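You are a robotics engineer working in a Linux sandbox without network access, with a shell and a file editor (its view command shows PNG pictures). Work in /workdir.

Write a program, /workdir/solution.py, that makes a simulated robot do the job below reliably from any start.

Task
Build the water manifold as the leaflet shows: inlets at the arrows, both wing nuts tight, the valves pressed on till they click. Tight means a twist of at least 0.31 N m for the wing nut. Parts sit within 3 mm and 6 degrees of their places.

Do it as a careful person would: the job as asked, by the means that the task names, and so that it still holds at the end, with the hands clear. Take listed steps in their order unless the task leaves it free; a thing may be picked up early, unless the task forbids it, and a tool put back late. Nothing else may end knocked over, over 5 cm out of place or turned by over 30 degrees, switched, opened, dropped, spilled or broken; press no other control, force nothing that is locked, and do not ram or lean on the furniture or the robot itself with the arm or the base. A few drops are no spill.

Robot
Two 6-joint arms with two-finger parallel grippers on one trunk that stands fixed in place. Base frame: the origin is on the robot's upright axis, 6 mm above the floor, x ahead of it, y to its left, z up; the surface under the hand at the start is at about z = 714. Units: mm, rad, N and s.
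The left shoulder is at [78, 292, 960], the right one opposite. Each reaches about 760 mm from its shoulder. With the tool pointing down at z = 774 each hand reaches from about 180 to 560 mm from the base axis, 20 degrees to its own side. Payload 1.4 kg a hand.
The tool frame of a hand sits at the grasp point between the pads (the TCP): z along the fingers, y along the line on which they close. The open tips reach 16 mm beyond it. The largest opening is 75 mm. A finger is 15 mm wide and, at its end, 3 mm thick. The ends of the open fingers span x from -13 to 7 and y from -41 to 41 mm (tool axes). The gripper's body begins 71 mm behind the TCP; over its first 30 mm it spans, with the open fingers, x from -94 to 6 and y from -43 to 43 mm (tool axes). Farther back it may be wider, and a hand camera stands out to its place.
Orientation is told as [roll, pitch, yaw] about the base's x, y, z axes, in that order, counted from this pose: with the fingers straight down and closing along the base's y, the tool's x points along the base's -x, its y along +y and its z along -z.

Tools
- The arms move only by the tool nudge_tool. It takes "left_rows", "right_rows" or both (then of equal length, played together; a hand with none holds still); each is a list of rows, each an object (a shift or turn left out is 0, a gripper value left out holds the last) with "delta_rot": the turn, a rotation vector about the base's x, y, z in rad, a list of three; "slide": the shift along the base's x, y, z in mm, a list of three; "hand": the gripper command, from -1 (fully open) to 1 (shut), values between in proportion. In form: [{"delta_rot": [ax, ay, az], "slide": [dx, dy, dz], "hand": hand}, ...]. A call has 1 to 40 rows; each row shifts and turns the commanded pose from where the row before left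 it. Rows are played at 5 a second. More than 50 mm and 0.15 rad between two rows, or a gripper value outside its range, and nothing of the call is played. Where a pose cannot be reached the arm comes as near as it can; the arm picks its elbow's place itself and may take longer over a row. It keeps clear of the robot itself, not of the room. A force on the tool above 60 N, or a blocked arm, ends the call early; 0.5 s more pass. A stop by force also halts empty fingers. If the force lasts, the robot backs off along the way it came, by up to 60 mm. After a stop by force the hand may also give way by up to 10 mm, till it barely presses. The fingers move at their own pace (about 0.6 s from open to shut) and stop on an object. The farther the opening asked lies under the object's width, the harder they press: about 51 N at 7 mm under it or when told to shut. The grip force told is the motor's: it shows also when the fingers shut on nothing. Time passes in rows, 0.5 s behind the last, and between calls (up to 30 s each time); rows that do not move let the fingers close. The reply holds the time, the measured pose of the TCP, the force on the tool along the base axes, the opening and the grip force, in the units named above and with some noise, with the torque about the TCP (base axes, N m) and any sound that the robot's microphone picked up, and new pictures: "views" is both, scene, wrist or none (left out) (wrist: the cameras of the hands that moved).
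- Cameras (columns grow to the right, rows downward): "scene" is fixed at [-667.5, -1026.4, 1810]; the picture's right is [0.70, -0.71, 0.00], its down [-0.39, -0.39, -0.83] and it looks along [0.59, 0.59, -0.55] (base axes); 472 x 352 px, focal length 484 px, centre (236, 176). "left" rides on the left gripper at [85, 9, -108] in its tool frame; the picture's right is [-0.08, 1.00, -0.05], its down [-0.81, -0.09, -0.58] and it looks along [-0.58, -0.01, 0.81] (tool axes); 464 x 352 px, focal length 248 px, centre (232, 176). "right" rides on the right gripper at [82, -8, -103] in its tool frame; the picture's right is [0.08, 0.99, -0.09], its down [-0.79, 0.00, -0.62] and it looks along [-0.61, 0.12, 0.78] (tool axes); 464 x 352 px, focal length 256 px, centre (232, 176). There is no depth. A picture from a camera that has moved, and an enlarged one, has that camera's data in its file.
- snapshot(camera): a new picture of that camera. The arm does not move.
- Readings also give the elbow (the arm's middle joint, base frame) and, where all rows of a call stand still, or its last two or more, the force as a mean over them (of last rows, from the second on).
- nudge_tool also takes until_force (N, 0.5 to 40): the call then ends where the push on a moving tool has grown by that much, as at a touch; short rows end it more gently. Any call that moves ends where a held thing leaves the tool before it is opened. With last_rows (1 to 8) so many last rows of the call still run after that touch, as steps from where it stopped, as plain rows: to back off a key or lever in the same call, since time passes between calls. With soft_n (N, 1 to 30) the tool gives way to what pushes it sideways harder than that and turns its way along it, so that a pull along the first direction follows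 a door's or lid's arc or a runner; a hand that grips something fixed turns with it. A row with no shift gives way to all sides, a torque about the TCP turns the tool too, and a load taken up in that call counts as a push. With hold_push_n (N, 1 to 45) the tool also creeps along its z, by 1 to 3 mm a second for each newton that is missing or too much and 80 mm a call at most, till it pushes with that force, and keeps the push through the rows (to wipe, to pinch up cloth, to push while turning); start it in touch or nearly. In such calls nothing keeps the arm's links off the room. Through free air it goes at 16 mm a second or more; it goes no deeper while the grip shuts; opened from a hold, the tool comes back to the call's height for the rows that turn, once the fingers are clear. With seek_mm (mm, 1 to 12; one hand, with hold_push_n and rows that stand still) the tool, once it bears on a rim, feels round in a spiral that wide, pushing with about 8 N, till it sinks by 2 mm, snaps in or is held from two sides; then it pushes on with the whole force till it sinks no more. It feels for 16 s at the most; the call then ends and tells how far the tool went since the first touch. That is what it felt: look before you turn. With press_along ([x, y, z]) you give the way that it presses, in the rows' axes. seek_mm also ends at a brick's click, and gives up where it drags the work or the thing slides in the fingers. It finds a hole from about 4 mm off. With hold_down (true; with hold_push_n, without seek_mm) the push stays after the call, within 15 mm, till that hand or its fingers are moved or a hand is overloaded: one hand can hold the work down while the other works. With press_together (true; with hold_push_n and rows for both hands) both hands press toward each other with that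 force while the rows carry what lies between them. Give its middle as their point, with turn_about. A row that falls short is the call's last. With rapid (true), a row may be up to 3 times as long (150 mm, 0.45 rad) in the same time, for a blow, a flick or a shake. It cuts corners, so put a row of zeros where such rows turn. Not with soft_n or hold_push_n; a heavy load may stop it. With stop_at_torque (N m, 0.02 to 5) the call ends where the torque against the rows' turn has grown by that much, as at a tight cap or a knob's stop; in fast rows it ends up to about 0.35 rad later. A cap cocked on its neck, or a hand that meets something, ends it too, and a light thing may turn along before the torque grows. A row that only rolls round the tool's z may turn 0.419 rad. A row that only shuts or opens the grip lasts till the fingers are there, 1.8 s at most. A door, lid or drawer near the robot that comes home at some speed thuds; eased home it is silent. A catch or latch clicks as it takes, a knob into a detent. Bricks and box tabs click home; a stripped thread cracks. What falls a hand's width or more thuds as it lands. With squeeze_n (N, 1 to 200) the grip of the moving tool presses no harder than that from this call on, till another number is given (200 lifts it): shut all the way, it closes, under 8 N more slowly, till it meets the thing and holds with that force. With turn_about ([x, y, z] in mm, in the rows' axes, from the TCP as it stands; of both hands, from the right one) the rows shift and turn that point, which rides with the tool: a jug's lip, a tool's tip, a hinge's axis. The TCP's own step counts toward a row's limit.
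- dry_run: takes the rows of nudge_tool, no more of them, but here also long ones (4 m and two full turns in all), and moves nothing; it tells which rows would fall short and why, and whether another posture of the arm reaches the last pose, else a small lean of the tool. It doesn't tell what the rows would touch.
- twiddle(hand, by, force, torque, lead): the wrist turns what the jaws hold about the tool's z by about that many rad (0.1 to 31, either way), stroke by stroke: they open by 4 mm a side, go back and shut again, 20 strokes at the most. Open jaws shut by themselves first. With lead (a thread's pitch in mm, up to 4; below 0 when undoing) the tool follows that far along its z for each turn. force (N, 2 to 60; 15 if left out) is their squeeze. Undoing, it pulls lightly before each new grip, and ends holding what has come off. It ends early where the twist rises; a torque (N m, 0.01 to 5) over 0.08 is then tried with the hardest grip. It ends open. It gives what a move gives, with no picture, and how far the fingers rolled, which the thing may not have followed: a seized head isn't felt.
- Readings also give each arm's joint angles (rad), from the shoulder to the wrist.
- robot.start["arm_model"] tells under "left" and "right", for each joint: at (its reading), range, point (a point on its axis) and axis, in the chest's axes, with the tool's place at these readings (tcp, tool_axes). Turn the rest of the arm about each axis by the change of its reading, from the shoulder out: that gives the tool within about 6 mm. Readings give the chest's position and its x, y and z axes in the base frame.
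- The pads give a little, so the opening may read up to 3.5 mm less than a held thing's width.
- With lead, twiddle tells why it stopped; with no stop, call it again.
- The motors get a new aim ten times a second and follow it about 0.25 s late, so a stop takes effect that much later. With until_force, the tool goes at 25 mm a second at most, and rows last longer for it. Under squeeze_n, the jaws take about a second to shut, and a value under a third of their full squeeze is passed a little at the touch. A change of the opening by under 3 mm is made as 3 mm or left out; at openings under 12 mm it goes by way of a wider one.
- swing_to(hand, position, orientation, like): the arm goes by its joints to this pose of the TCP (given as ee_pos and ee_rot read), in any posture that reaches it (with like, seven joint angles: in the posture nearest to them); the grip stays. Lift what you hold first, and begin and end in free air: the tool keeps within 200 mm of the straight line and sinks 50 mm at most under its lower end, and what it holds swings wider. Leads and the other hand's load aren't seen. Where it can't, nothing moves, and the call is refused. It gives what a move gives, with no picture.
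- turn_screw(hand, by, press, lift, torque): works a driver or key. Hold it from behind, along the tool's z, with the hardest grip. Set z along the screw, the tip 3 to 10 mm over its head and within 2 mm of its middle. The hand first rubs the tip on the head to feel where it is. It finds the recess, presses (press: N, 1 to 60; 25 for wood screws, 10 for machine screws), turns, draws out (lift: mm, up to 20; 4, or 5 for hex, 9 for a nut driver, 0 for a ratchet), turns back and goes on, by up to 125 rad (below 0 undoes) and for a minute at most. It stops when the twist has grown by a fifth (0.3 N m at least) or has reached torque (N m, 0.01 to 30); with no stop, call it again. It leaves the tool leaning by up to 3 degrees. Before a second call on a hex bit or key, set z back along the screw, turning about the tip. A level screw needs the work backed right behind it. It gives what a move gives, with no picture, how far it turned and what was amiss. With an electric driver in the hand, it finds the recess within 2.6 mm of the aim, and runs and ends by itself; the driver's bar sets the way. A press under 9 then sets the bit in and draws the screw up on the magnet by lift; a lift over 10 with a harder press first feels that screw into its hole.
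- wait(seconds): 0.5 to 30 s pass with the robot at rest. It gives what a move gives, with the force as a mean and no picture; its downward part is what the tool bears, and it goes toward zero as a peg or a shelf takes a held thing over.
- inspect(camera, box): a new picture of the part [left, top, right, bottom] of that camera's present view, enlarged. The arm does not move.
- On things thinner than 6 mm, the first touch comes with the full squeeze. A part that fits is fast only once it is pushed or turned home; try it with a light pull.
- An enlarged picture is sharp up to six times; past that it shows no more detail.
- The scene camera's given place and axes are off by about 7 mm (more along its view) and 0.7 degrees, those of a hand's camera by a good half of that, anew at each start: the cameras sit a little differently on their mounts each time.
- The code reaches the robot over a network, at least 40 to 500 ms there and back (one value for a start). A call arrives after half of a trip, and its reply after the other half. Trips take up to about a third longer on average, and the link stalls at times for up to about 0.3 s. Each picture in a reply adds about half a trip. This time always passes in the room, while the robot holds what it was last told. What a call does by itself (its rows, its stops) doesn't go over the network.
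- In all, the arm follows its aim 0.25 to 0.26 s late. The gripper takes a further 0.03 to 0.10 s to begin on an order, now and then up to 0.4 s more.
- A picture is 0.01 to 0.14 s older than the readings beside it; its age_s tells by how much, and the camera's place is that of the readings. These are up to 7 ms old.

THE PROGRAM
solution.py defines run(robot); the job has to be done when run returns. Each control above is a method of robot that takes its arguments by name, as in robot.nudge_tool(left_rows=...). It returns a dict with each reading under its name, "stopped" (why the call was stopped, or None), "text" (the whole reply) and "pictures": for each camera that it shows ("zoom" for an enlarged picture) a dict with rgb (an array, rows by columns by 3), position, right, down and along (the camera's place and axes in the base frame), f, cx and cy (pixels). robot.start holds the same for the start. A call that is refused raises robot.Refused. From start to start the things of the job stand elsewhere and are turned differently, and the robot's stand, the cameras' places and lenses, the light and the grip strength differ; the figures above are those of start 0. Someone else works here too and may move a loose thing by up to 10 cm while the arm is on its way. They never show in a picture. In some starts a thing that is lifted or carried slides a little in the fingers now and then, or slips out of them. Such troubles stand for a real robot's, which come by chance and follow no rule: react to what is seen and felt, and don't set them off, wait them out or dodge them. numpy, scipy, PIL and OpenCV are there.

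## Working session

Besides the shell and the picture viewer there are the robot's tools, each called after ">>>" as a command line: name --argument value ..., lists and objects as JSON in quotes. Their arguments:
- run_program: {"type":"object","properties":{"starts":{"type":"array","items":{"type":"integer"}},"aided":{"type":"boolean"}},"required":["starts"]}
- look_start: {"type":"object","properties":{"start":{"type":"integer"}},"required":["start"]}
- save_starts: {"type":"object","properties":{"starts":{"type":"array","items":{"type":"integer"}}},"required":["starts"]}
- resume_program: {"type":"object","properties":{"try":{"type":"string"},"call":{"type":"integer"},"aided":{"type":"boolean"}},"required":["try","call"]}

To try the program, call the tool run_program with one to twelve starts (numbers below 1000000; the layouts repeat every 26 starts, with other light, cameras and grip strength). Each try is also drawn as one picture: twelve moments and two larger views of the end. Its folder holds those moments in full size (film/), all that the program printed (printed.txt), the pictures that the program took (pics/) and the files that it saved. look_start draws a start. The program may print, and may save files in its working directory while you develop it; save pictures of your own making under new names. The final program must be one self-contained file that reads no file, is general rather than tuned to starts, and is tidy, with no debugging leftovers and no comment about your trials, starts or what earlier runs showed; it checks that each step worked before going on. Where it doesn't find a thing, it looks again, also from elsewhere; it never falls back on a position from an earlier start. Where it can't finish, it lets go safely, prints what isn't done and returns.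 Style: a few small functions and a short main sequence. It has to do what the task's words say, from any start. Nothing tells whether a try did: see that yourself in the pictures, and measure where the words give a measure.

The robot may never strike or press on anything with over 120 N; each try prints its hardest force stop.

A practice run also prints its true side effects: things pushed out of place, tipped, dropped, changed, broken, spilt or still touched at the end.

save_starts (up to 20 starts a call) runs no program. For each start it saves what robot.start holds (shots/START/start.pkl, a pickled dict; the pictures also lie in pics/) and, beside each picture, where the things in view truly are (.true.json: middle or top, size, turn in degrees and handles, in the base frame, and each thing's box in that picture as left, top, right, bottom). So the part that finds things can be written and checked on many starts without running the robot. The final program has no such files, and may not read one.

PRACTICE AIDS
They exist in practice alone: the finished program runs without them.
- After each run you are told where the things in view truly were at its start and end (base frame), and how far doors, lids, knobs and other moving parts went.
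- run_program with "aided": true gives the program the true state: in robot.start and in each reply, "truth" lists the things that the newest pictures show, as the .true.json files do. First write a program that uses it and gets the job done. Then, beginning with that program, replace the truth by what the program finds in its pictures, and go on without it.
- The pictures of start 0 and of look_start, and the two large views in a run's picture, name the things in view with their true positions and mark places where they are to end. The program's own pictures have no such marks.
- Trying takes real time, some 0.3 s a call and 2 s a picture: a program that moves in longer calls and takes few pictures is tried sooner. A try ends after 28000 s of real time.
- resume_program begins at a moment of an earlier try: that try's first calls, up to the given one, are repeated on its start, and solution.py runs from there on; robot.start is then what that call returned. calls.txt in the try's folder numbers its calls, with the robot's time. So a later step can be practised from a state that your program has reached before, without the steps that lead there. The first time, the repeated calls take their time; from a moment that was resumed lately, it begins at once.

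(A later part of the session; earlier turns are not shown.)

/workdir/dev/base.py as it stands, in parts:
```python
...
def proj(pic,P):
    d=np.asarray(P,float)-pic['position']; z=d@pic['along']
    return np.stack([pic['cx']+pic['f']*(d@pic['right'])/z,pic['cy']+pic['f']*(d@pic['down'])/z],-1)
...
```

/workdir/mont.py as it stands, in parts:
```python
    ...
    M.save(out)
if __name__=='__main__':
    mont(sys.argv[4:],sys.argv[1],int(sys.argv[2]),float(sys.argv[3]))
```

View /workdir/pics/m1.png

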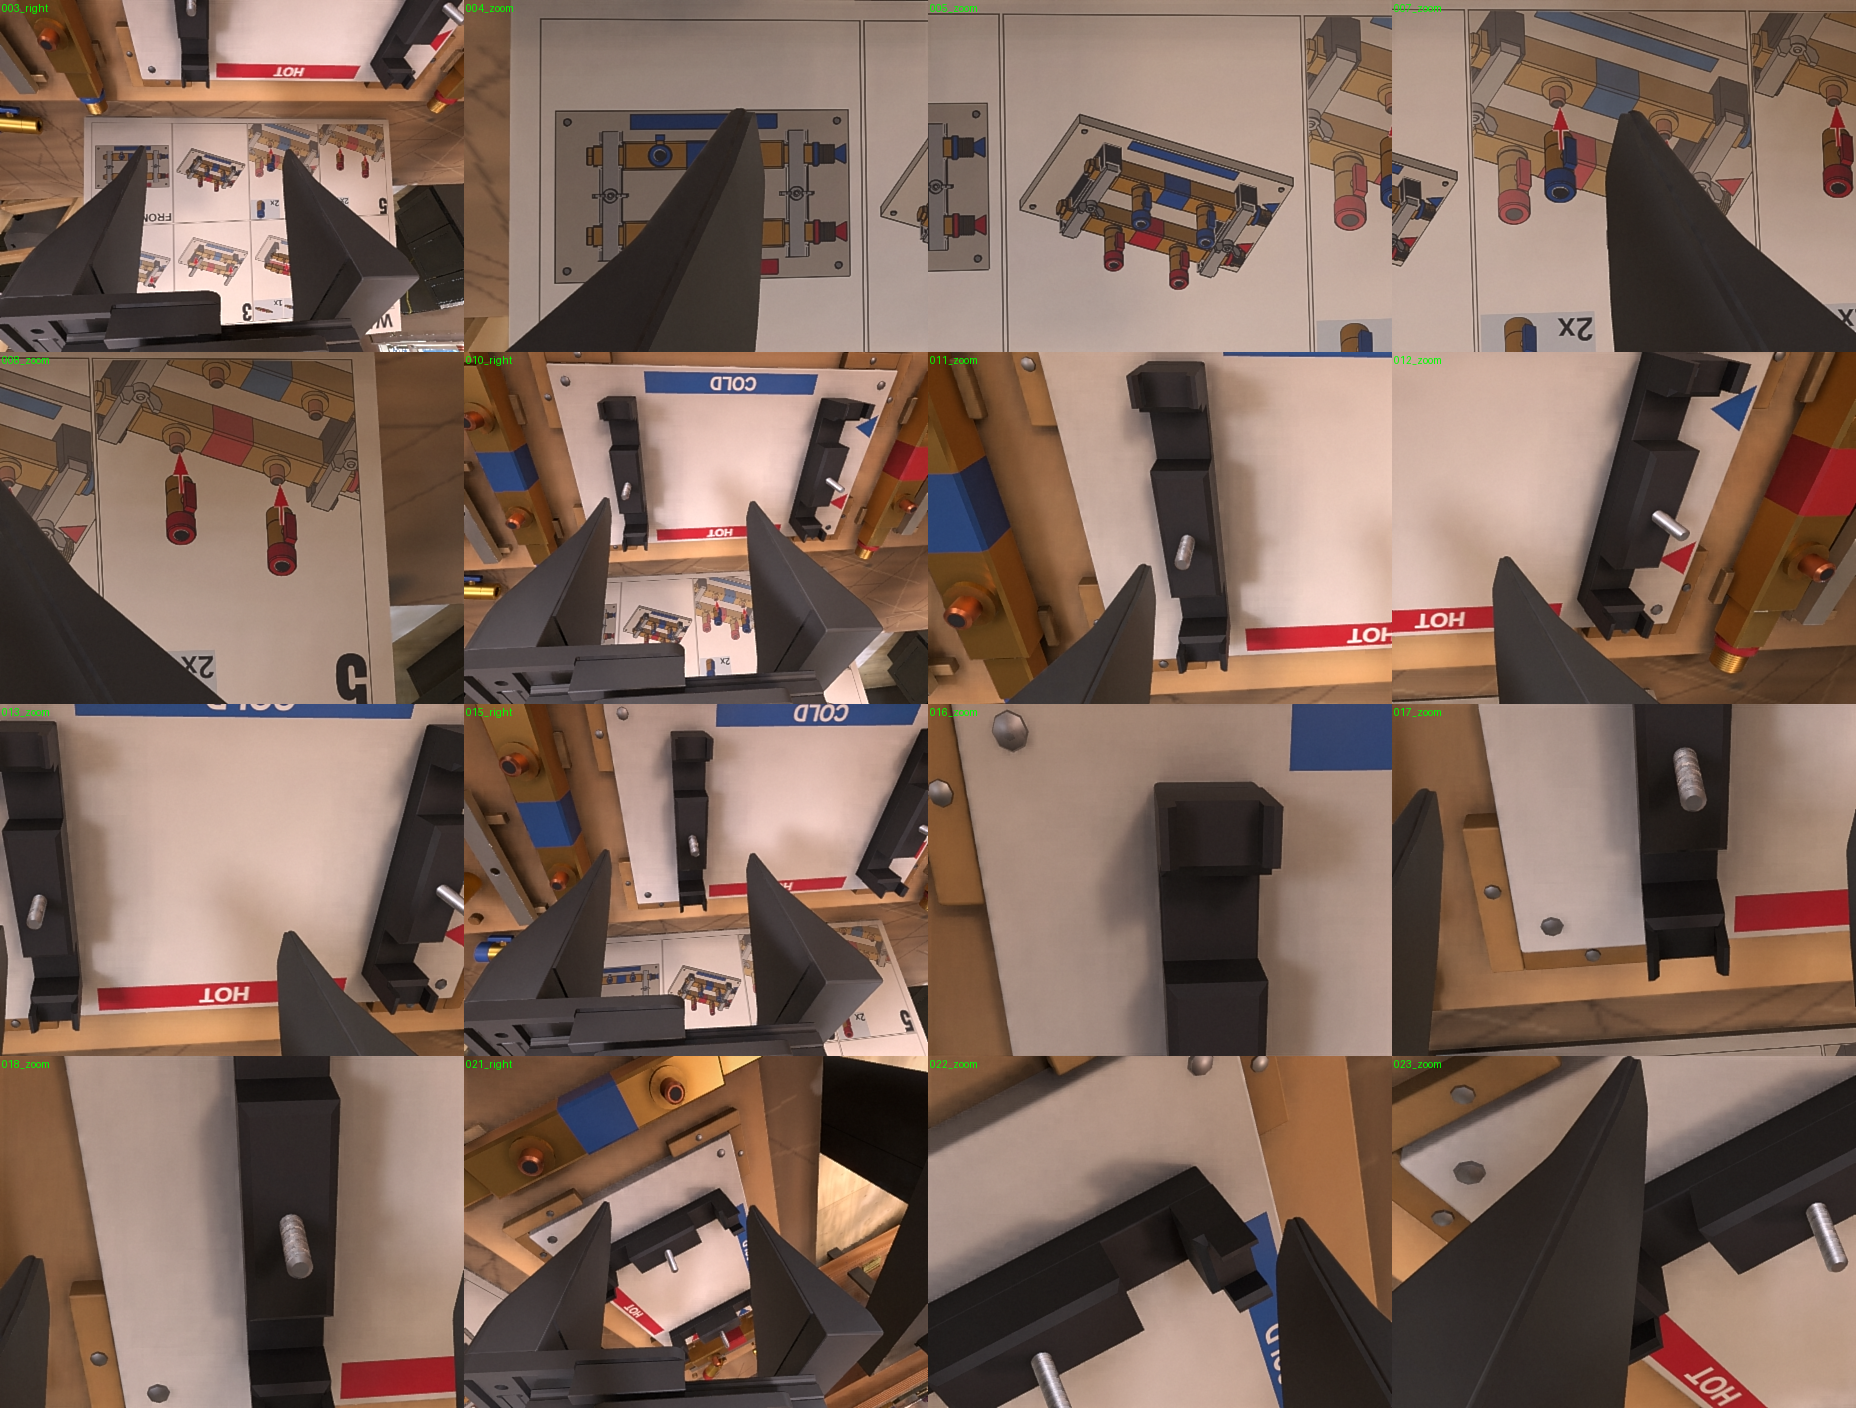

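View /workdir/pics/m2.png

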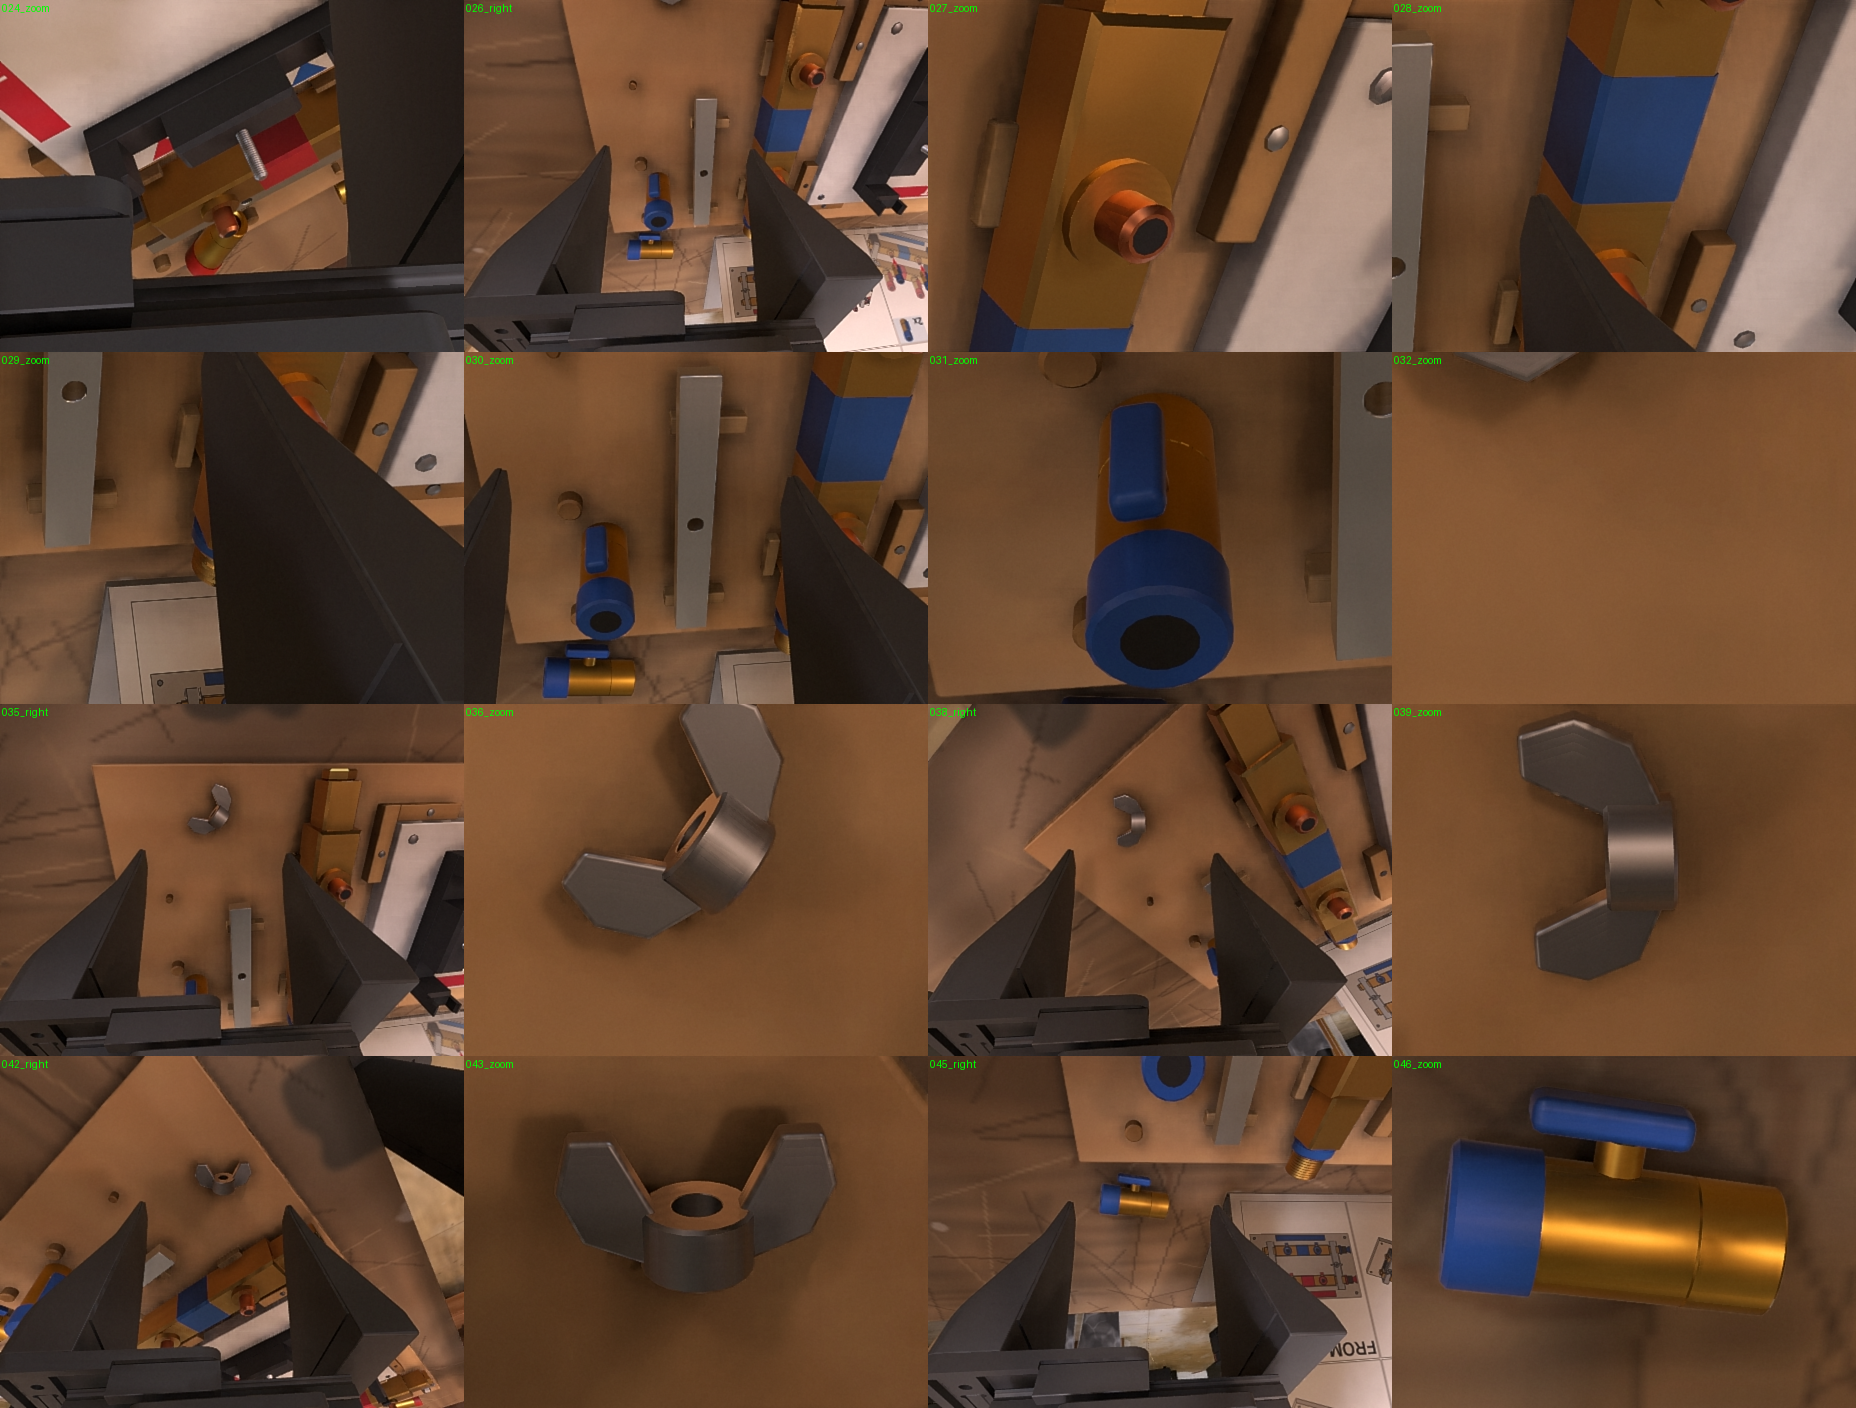

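View /workdir/pics/m3.png

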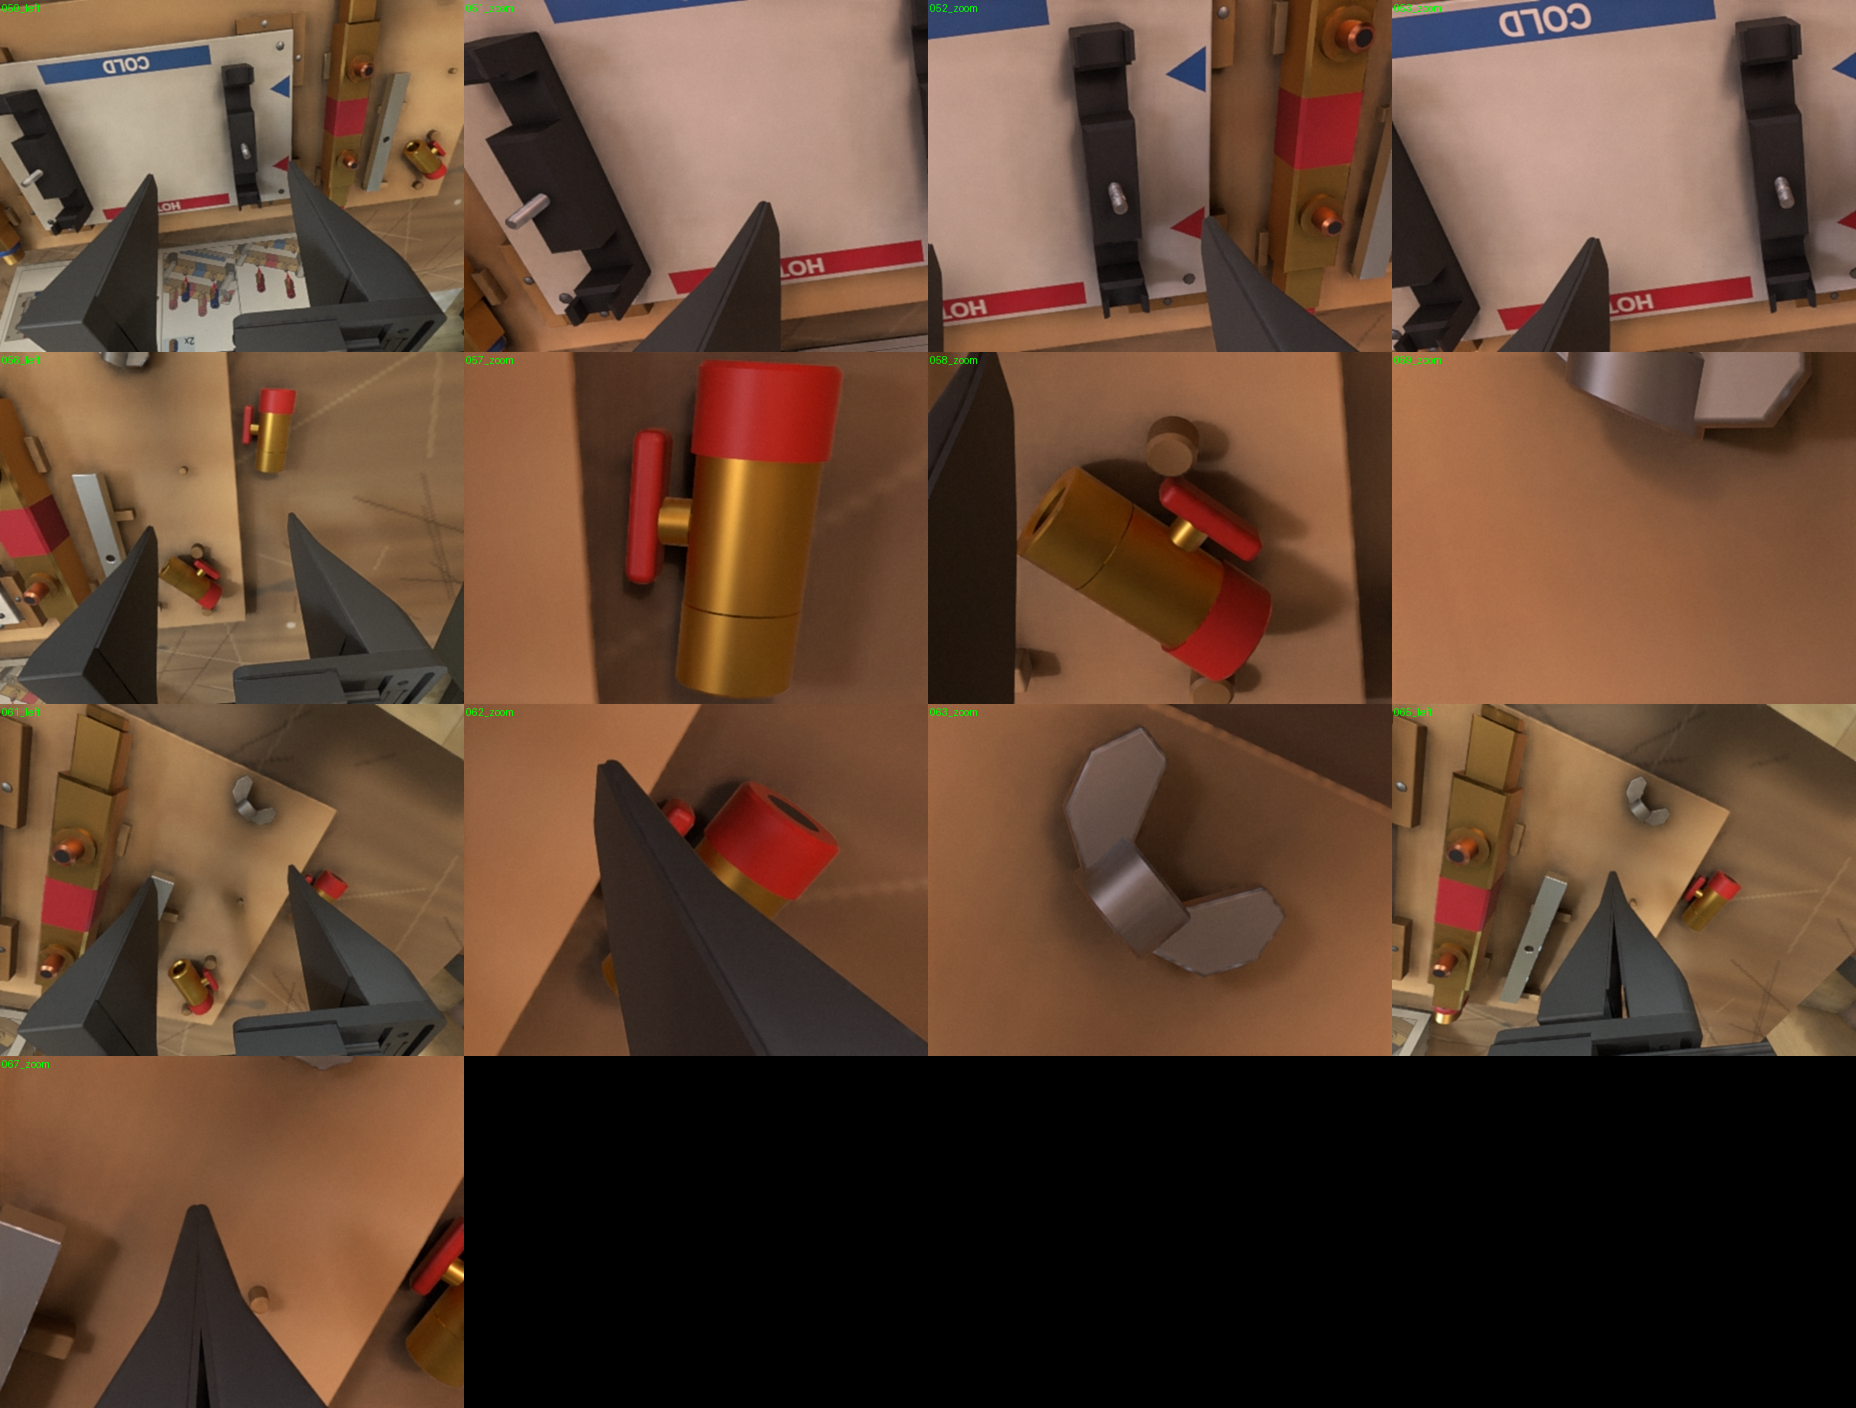

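```bash
cd /workdir; cat > dev/vw.py <<'E'
import json,cv2,numpy as np,pickle,glob
from PIL import Image
def load(run,n):
    f=glob.glob(f'/workdir/runs/{run}*/pics/{n:03d}_*.png')[0]
    d=json.load(open(f[:-4]+'.json')); d={k:(np.array(v) if isinstance(v,list) else v) for k,v in d.items()}
    d['rgb']=np.array(Image.open(f).convert('RGB')); d['name']=f.split('/')[-1][:-4]; return d
def grid(pic,s=3,step=20,gamma=0.6):
    im=cv2.resize(((pic['rgb']/255.)**gamma*255).astype(np.uint8),None,fx=s,fy=s,interpolation=cv2.INTER_CUBIC)
    for x in range(0,464,step):
        cv2.putText(im,str(x),(x*s,10),0,0.35,(0,255,0),1)
        for y in range(0,352,step): cv2.drawMarker(im,(x*s,y*s),(0,255,0),0,5)
    for y in range(0,352,step): cv2.putText(im,str(y),(0,y*s+4),0,0.35,(0,255,0),1)
    return im
def save(ims,out='/workdir/pics/m.png',cols=2):
    ims=list(ims); h=max(i.shape[0] for i in ims); w=max(i.shape[1] for i in ims)
    rows=(len(ims)+cols-1)//cols; M=np.zeros((rows*h,min(cols,len(ims))*w,3),np.uint8)
    for k,i in enumerate(ims): M[k//cols*h:k//cols*h+i.shape[0],k%cols*w:k%cols*w+i.shape[1]]=i
    Image.fromarray(M).save(out)
E
cd dev; python3 -c "
from vw import *
save([grid(load('006',n),2) for n in (10,50,22,17)])
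"
```

```text
(no output)
```

View /workdir/pics/m.png

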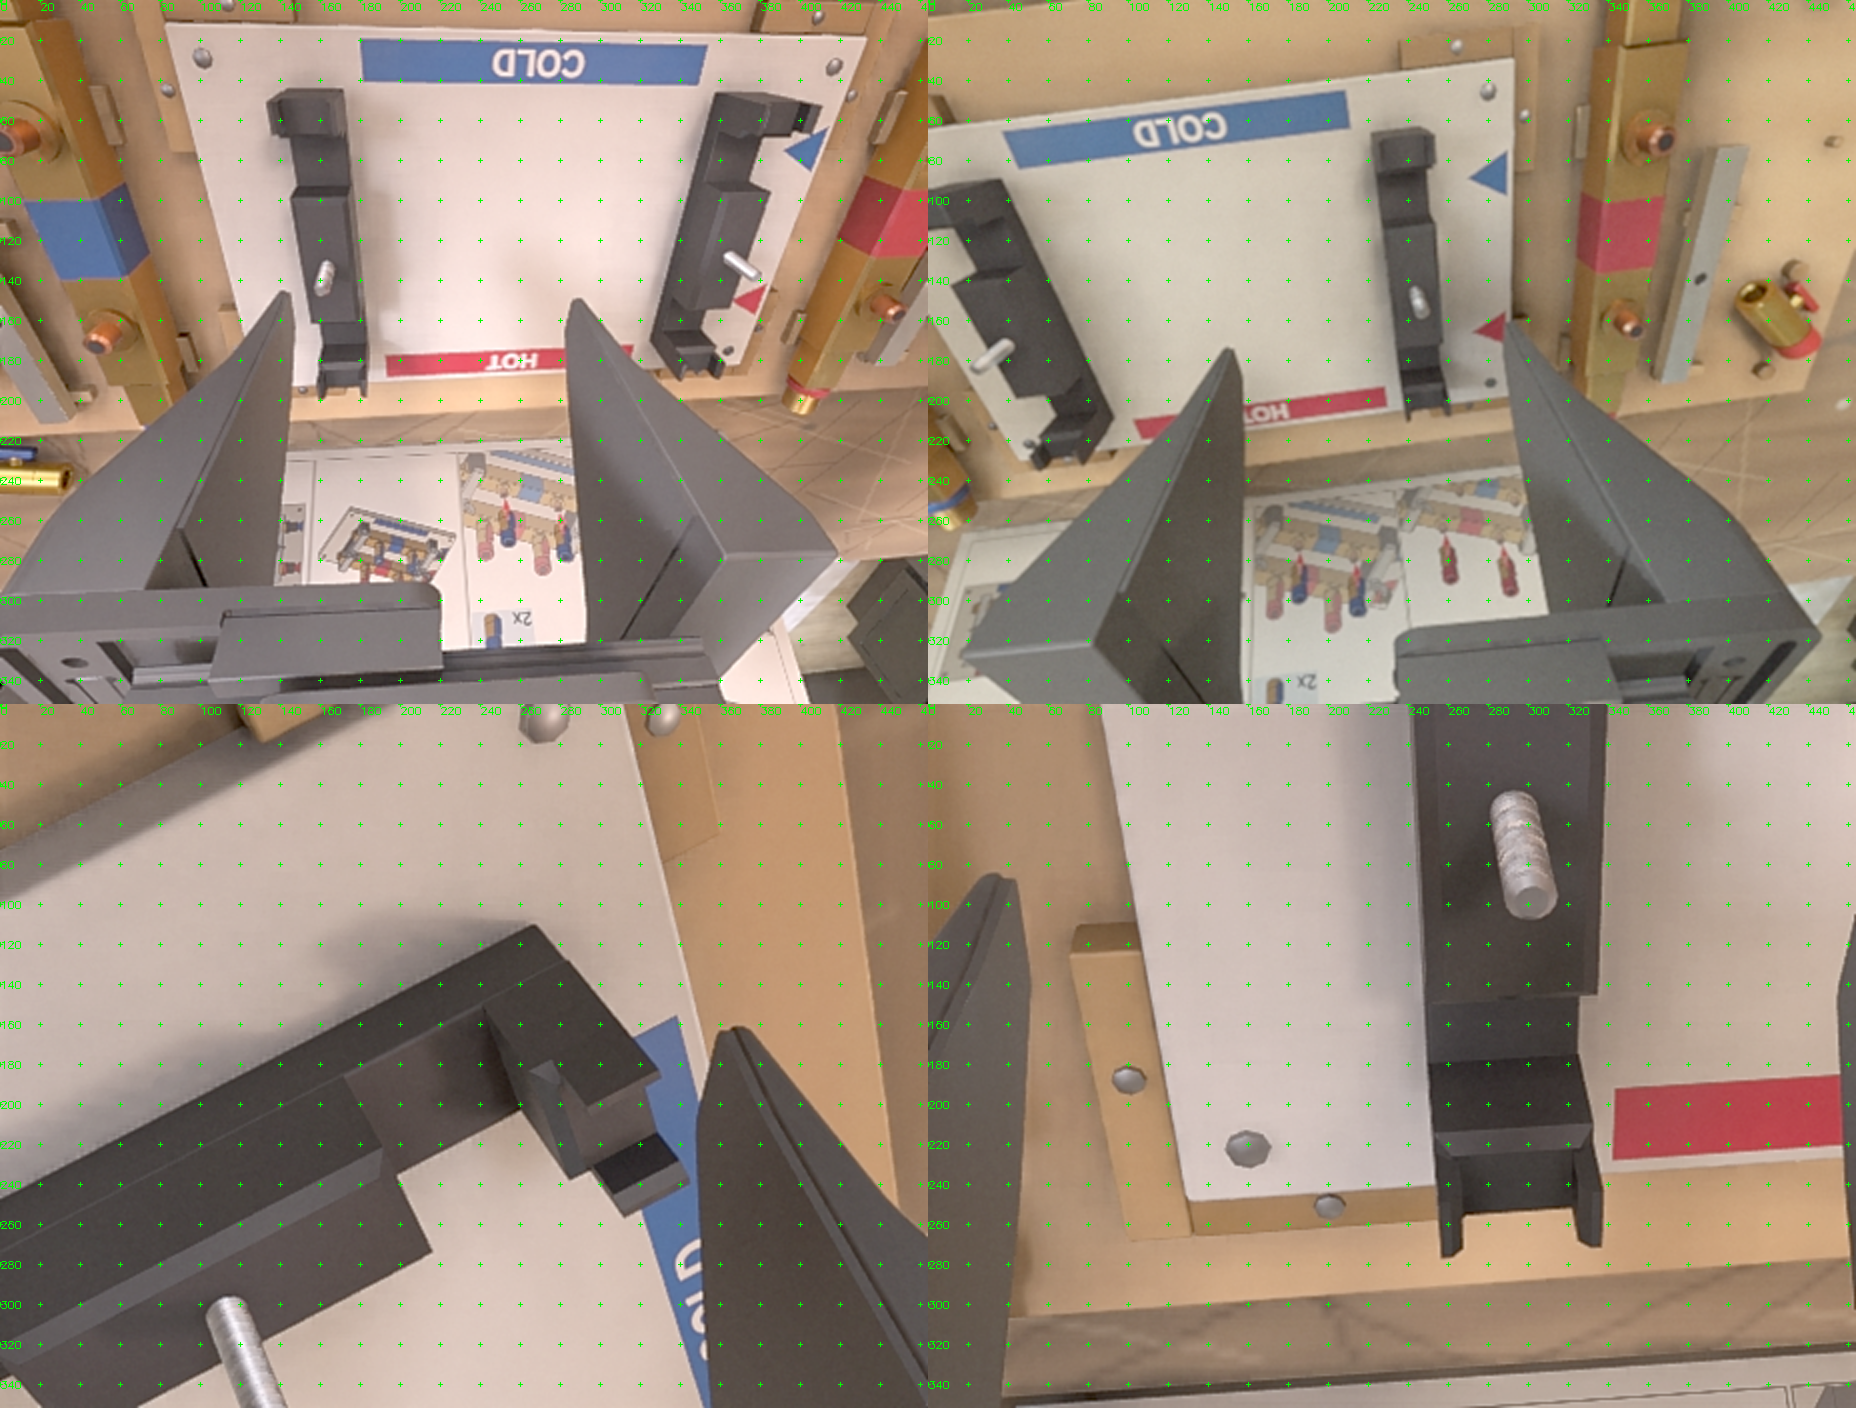

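```bash
cd /workdir/dev; cat > ba0.py <<'E'
from vw import *; from base import *
from scipy.optimize import least_squares
P0=dict(t=12,lo=86,li=70,ly=70,sx=78,sy=138,ax=45,aw=10,at=128,ab=148,ty=100,tb=45,tt=69)
def pts(p):
    t=p['t']
    return dict(c1=(-90,-150,t),c2=(-90,150,t),co1=(-p['lo'],-p['ly'],t),co2=(-p['lo'],p['ly'],t),ci1=(-p['li'],-p['ly'],t),ci2=(-p['li'],p['ly'],t),
     ho1=(p['lo'],-p['ly'],t),ho2=(p['lo'],p['ly'],t),hi1=(p['li'],-p['ly'],t),hi2=(p['li'],p['ly'],t),
     s1=(-p['sx'],-p['sy'],t),s2=(-p['sx'],p['sy'],t),s3=(p['sx'],p['sy'],t),s4=(p['sx'],-p['sy'],t),
     bt=(-p['ax'],p['at'],t),b1=(-p['ax']-p['aw'],p['ab'],t),b2=(-p['ax']+p['aw'],p['ab'],t),rt=(p['ax'],p['at'],t),r1=(p['ax']-p['aw'],p['ab'],t),r2=(p['ax']+p['aw'],p['ab'],t),
     rb=(0,-p['ty'],p['tb']),rtop=(0,-p['ty'],p['tt']),lb=(0,p['ty'],p['tb']),ltop=(0,p['ty'],p['tt']))
obs={10:dict(c1=(167,27),c2=(866,37),co1=(361,39),co2=(708,45),ci1=(364,82),ci2=(698,86),hi1=(387,355),ho1=(386,377),s1=(202,57),s2=(835,66),s3=(728,351),bt=(785,152),b1=(826,127),b2=(810,172),rt=(733,301),r1=(767,286),r2=(755,315),rb=(326,267),rtop=(323,288),lb=(729,258),ltop=(757,274)),
50:{k:(v[0]-928,v[1]) for k,v in dict(c2=(1513,58),co1=(1002,131),co2=(1347,90),ci1=(1018,169),ci2=(1349,128),hi1=(1133,420),hi2=(1386,387),ho1=(1140,441),ho2=(1386,407),s2=(1488,91),s3=(1490,383),s4=(1029,444),bt=(1468,177),b1=(1507,151),b2=(1507,196),rt=(1474,330),rb=(1009,345),rtop=(976,367),lb=(1416,292),ltop=(1422,311)).items()}}
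pics={n:load('006',n) for n in obs}; keys=[k for k in P0 if k!='t']
Rb=rv([0,0,np.radians(2)]); cb=np.array([409,-32,729])
def cam(pic,v):
    Q=rv(v[3:]); d=dict(pic); d['position']=Rb.T@(pic['position']+v[:3]-cb)
    for k in('right','down','along'): d[k]=Rb.T@Q@pic[k]
    return d
def res(x):
    p=dict(zip(keys,x[12:]),t=12); X=pts(p); o=[]
    for i,n in enumerate(obs):
        c=cam(pics[n],x[6*i:6*i+6])
        for k,uv in obs[n].items(): o+=list(proj(c,X[k])-np.array(uv)/2)
    return np.array(o)
s=least_squares(res,np.r_[np.zeros(12),[P0[k] for k in keys]])
print(dict(zip(keys,s.x[12:].round(1))),np.abs(s.fun).max(),s.fun.std())
for i in(0,1): print(s.x[6*i:6*i+3],np.degrees(s.x[6*i+3:6*i+6]))
pickle.dump({n:cam(pics[n],s.x[6*i:6*i+6]) for i,n in enumerate(obs)},open('cams0.pkl','wb'))
E
python3 ba0.py
```

```text
{'lo': np.float64(86.3), 'li': np.float64(70.7), 'ly': np.float64(75.3), 'sx': np.float64(79.0), 'sy': np.float64(139.2), 'ax': np.float64(42.2), 'aw': np.float64(10.4), 'at': np.float64(129.3), 'ab': np.float64(147.4), 'ty': np.float64(95.9), 'tb': np.float64(43.4), 'tt': np.float64(65.1)} 1.169949924516402 0.4856978634497626
[ 5.68 -2.   -3.15] [ 0.86  0.03 -1.27]
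[11.56 -0.2  -8.95] [2.44 1.98 1.3 ]
```

```bash
cd /workdir/dev; cat > tri.py <<'E'
from vw import *; from base import *
cams=pickle.load(open('cams0.pkl','rb'))
def sub(n,parent):
    p=load('006',n); c=dict(cams[parent]); c.update({k:p[k] for k in('f','cx','cy','rgb')}); return c
def rect(c,z,x0,x1,y0,y1,s=4):
    X,Y=np.meshgrid(np.arange(x0,x1,1/s),np.arange(y0,y1,1/s),indexing='ij')
    uv=proj(c,np.dstack([X,Y,X*0+z]))-0.5
    im=cv2.remap(c['rgb'],uv[...,0].astype('f4'),uv[...,1].astype('f4'),cv2.INTER_CUBIC)
    im=((im/255.)**0.6*255).astype(np.uint8)
    for x in range(x0,x1,10):
        cv2.putText(im,str(x),(0,(x-x0)*s+4),0,0.35,(0,255,0),1)
        for y in range(y0,y1,10): cv2.drawMarker(im,((y-y0)*s,(x-x0)*s),(0,255,0),0,4)
    for y in range(y0,y1,20): cv2.putText(im,str(y),((y-y0)*s,10),0,0.35,(0,255,0),1)
    return im
if __name__=='__main__':
    save([rect(cams[50],38,-140,140,150,330),rect(cams[50],0,-140,140,120,380)],cols=2)
E
python3 tri.py; python3 -c "
from vw import *
save([grid(load('006',n),2) for n in (27,46,43,39)],'/workdir/pics/m1.png')
"
```

```text
(no output)
```

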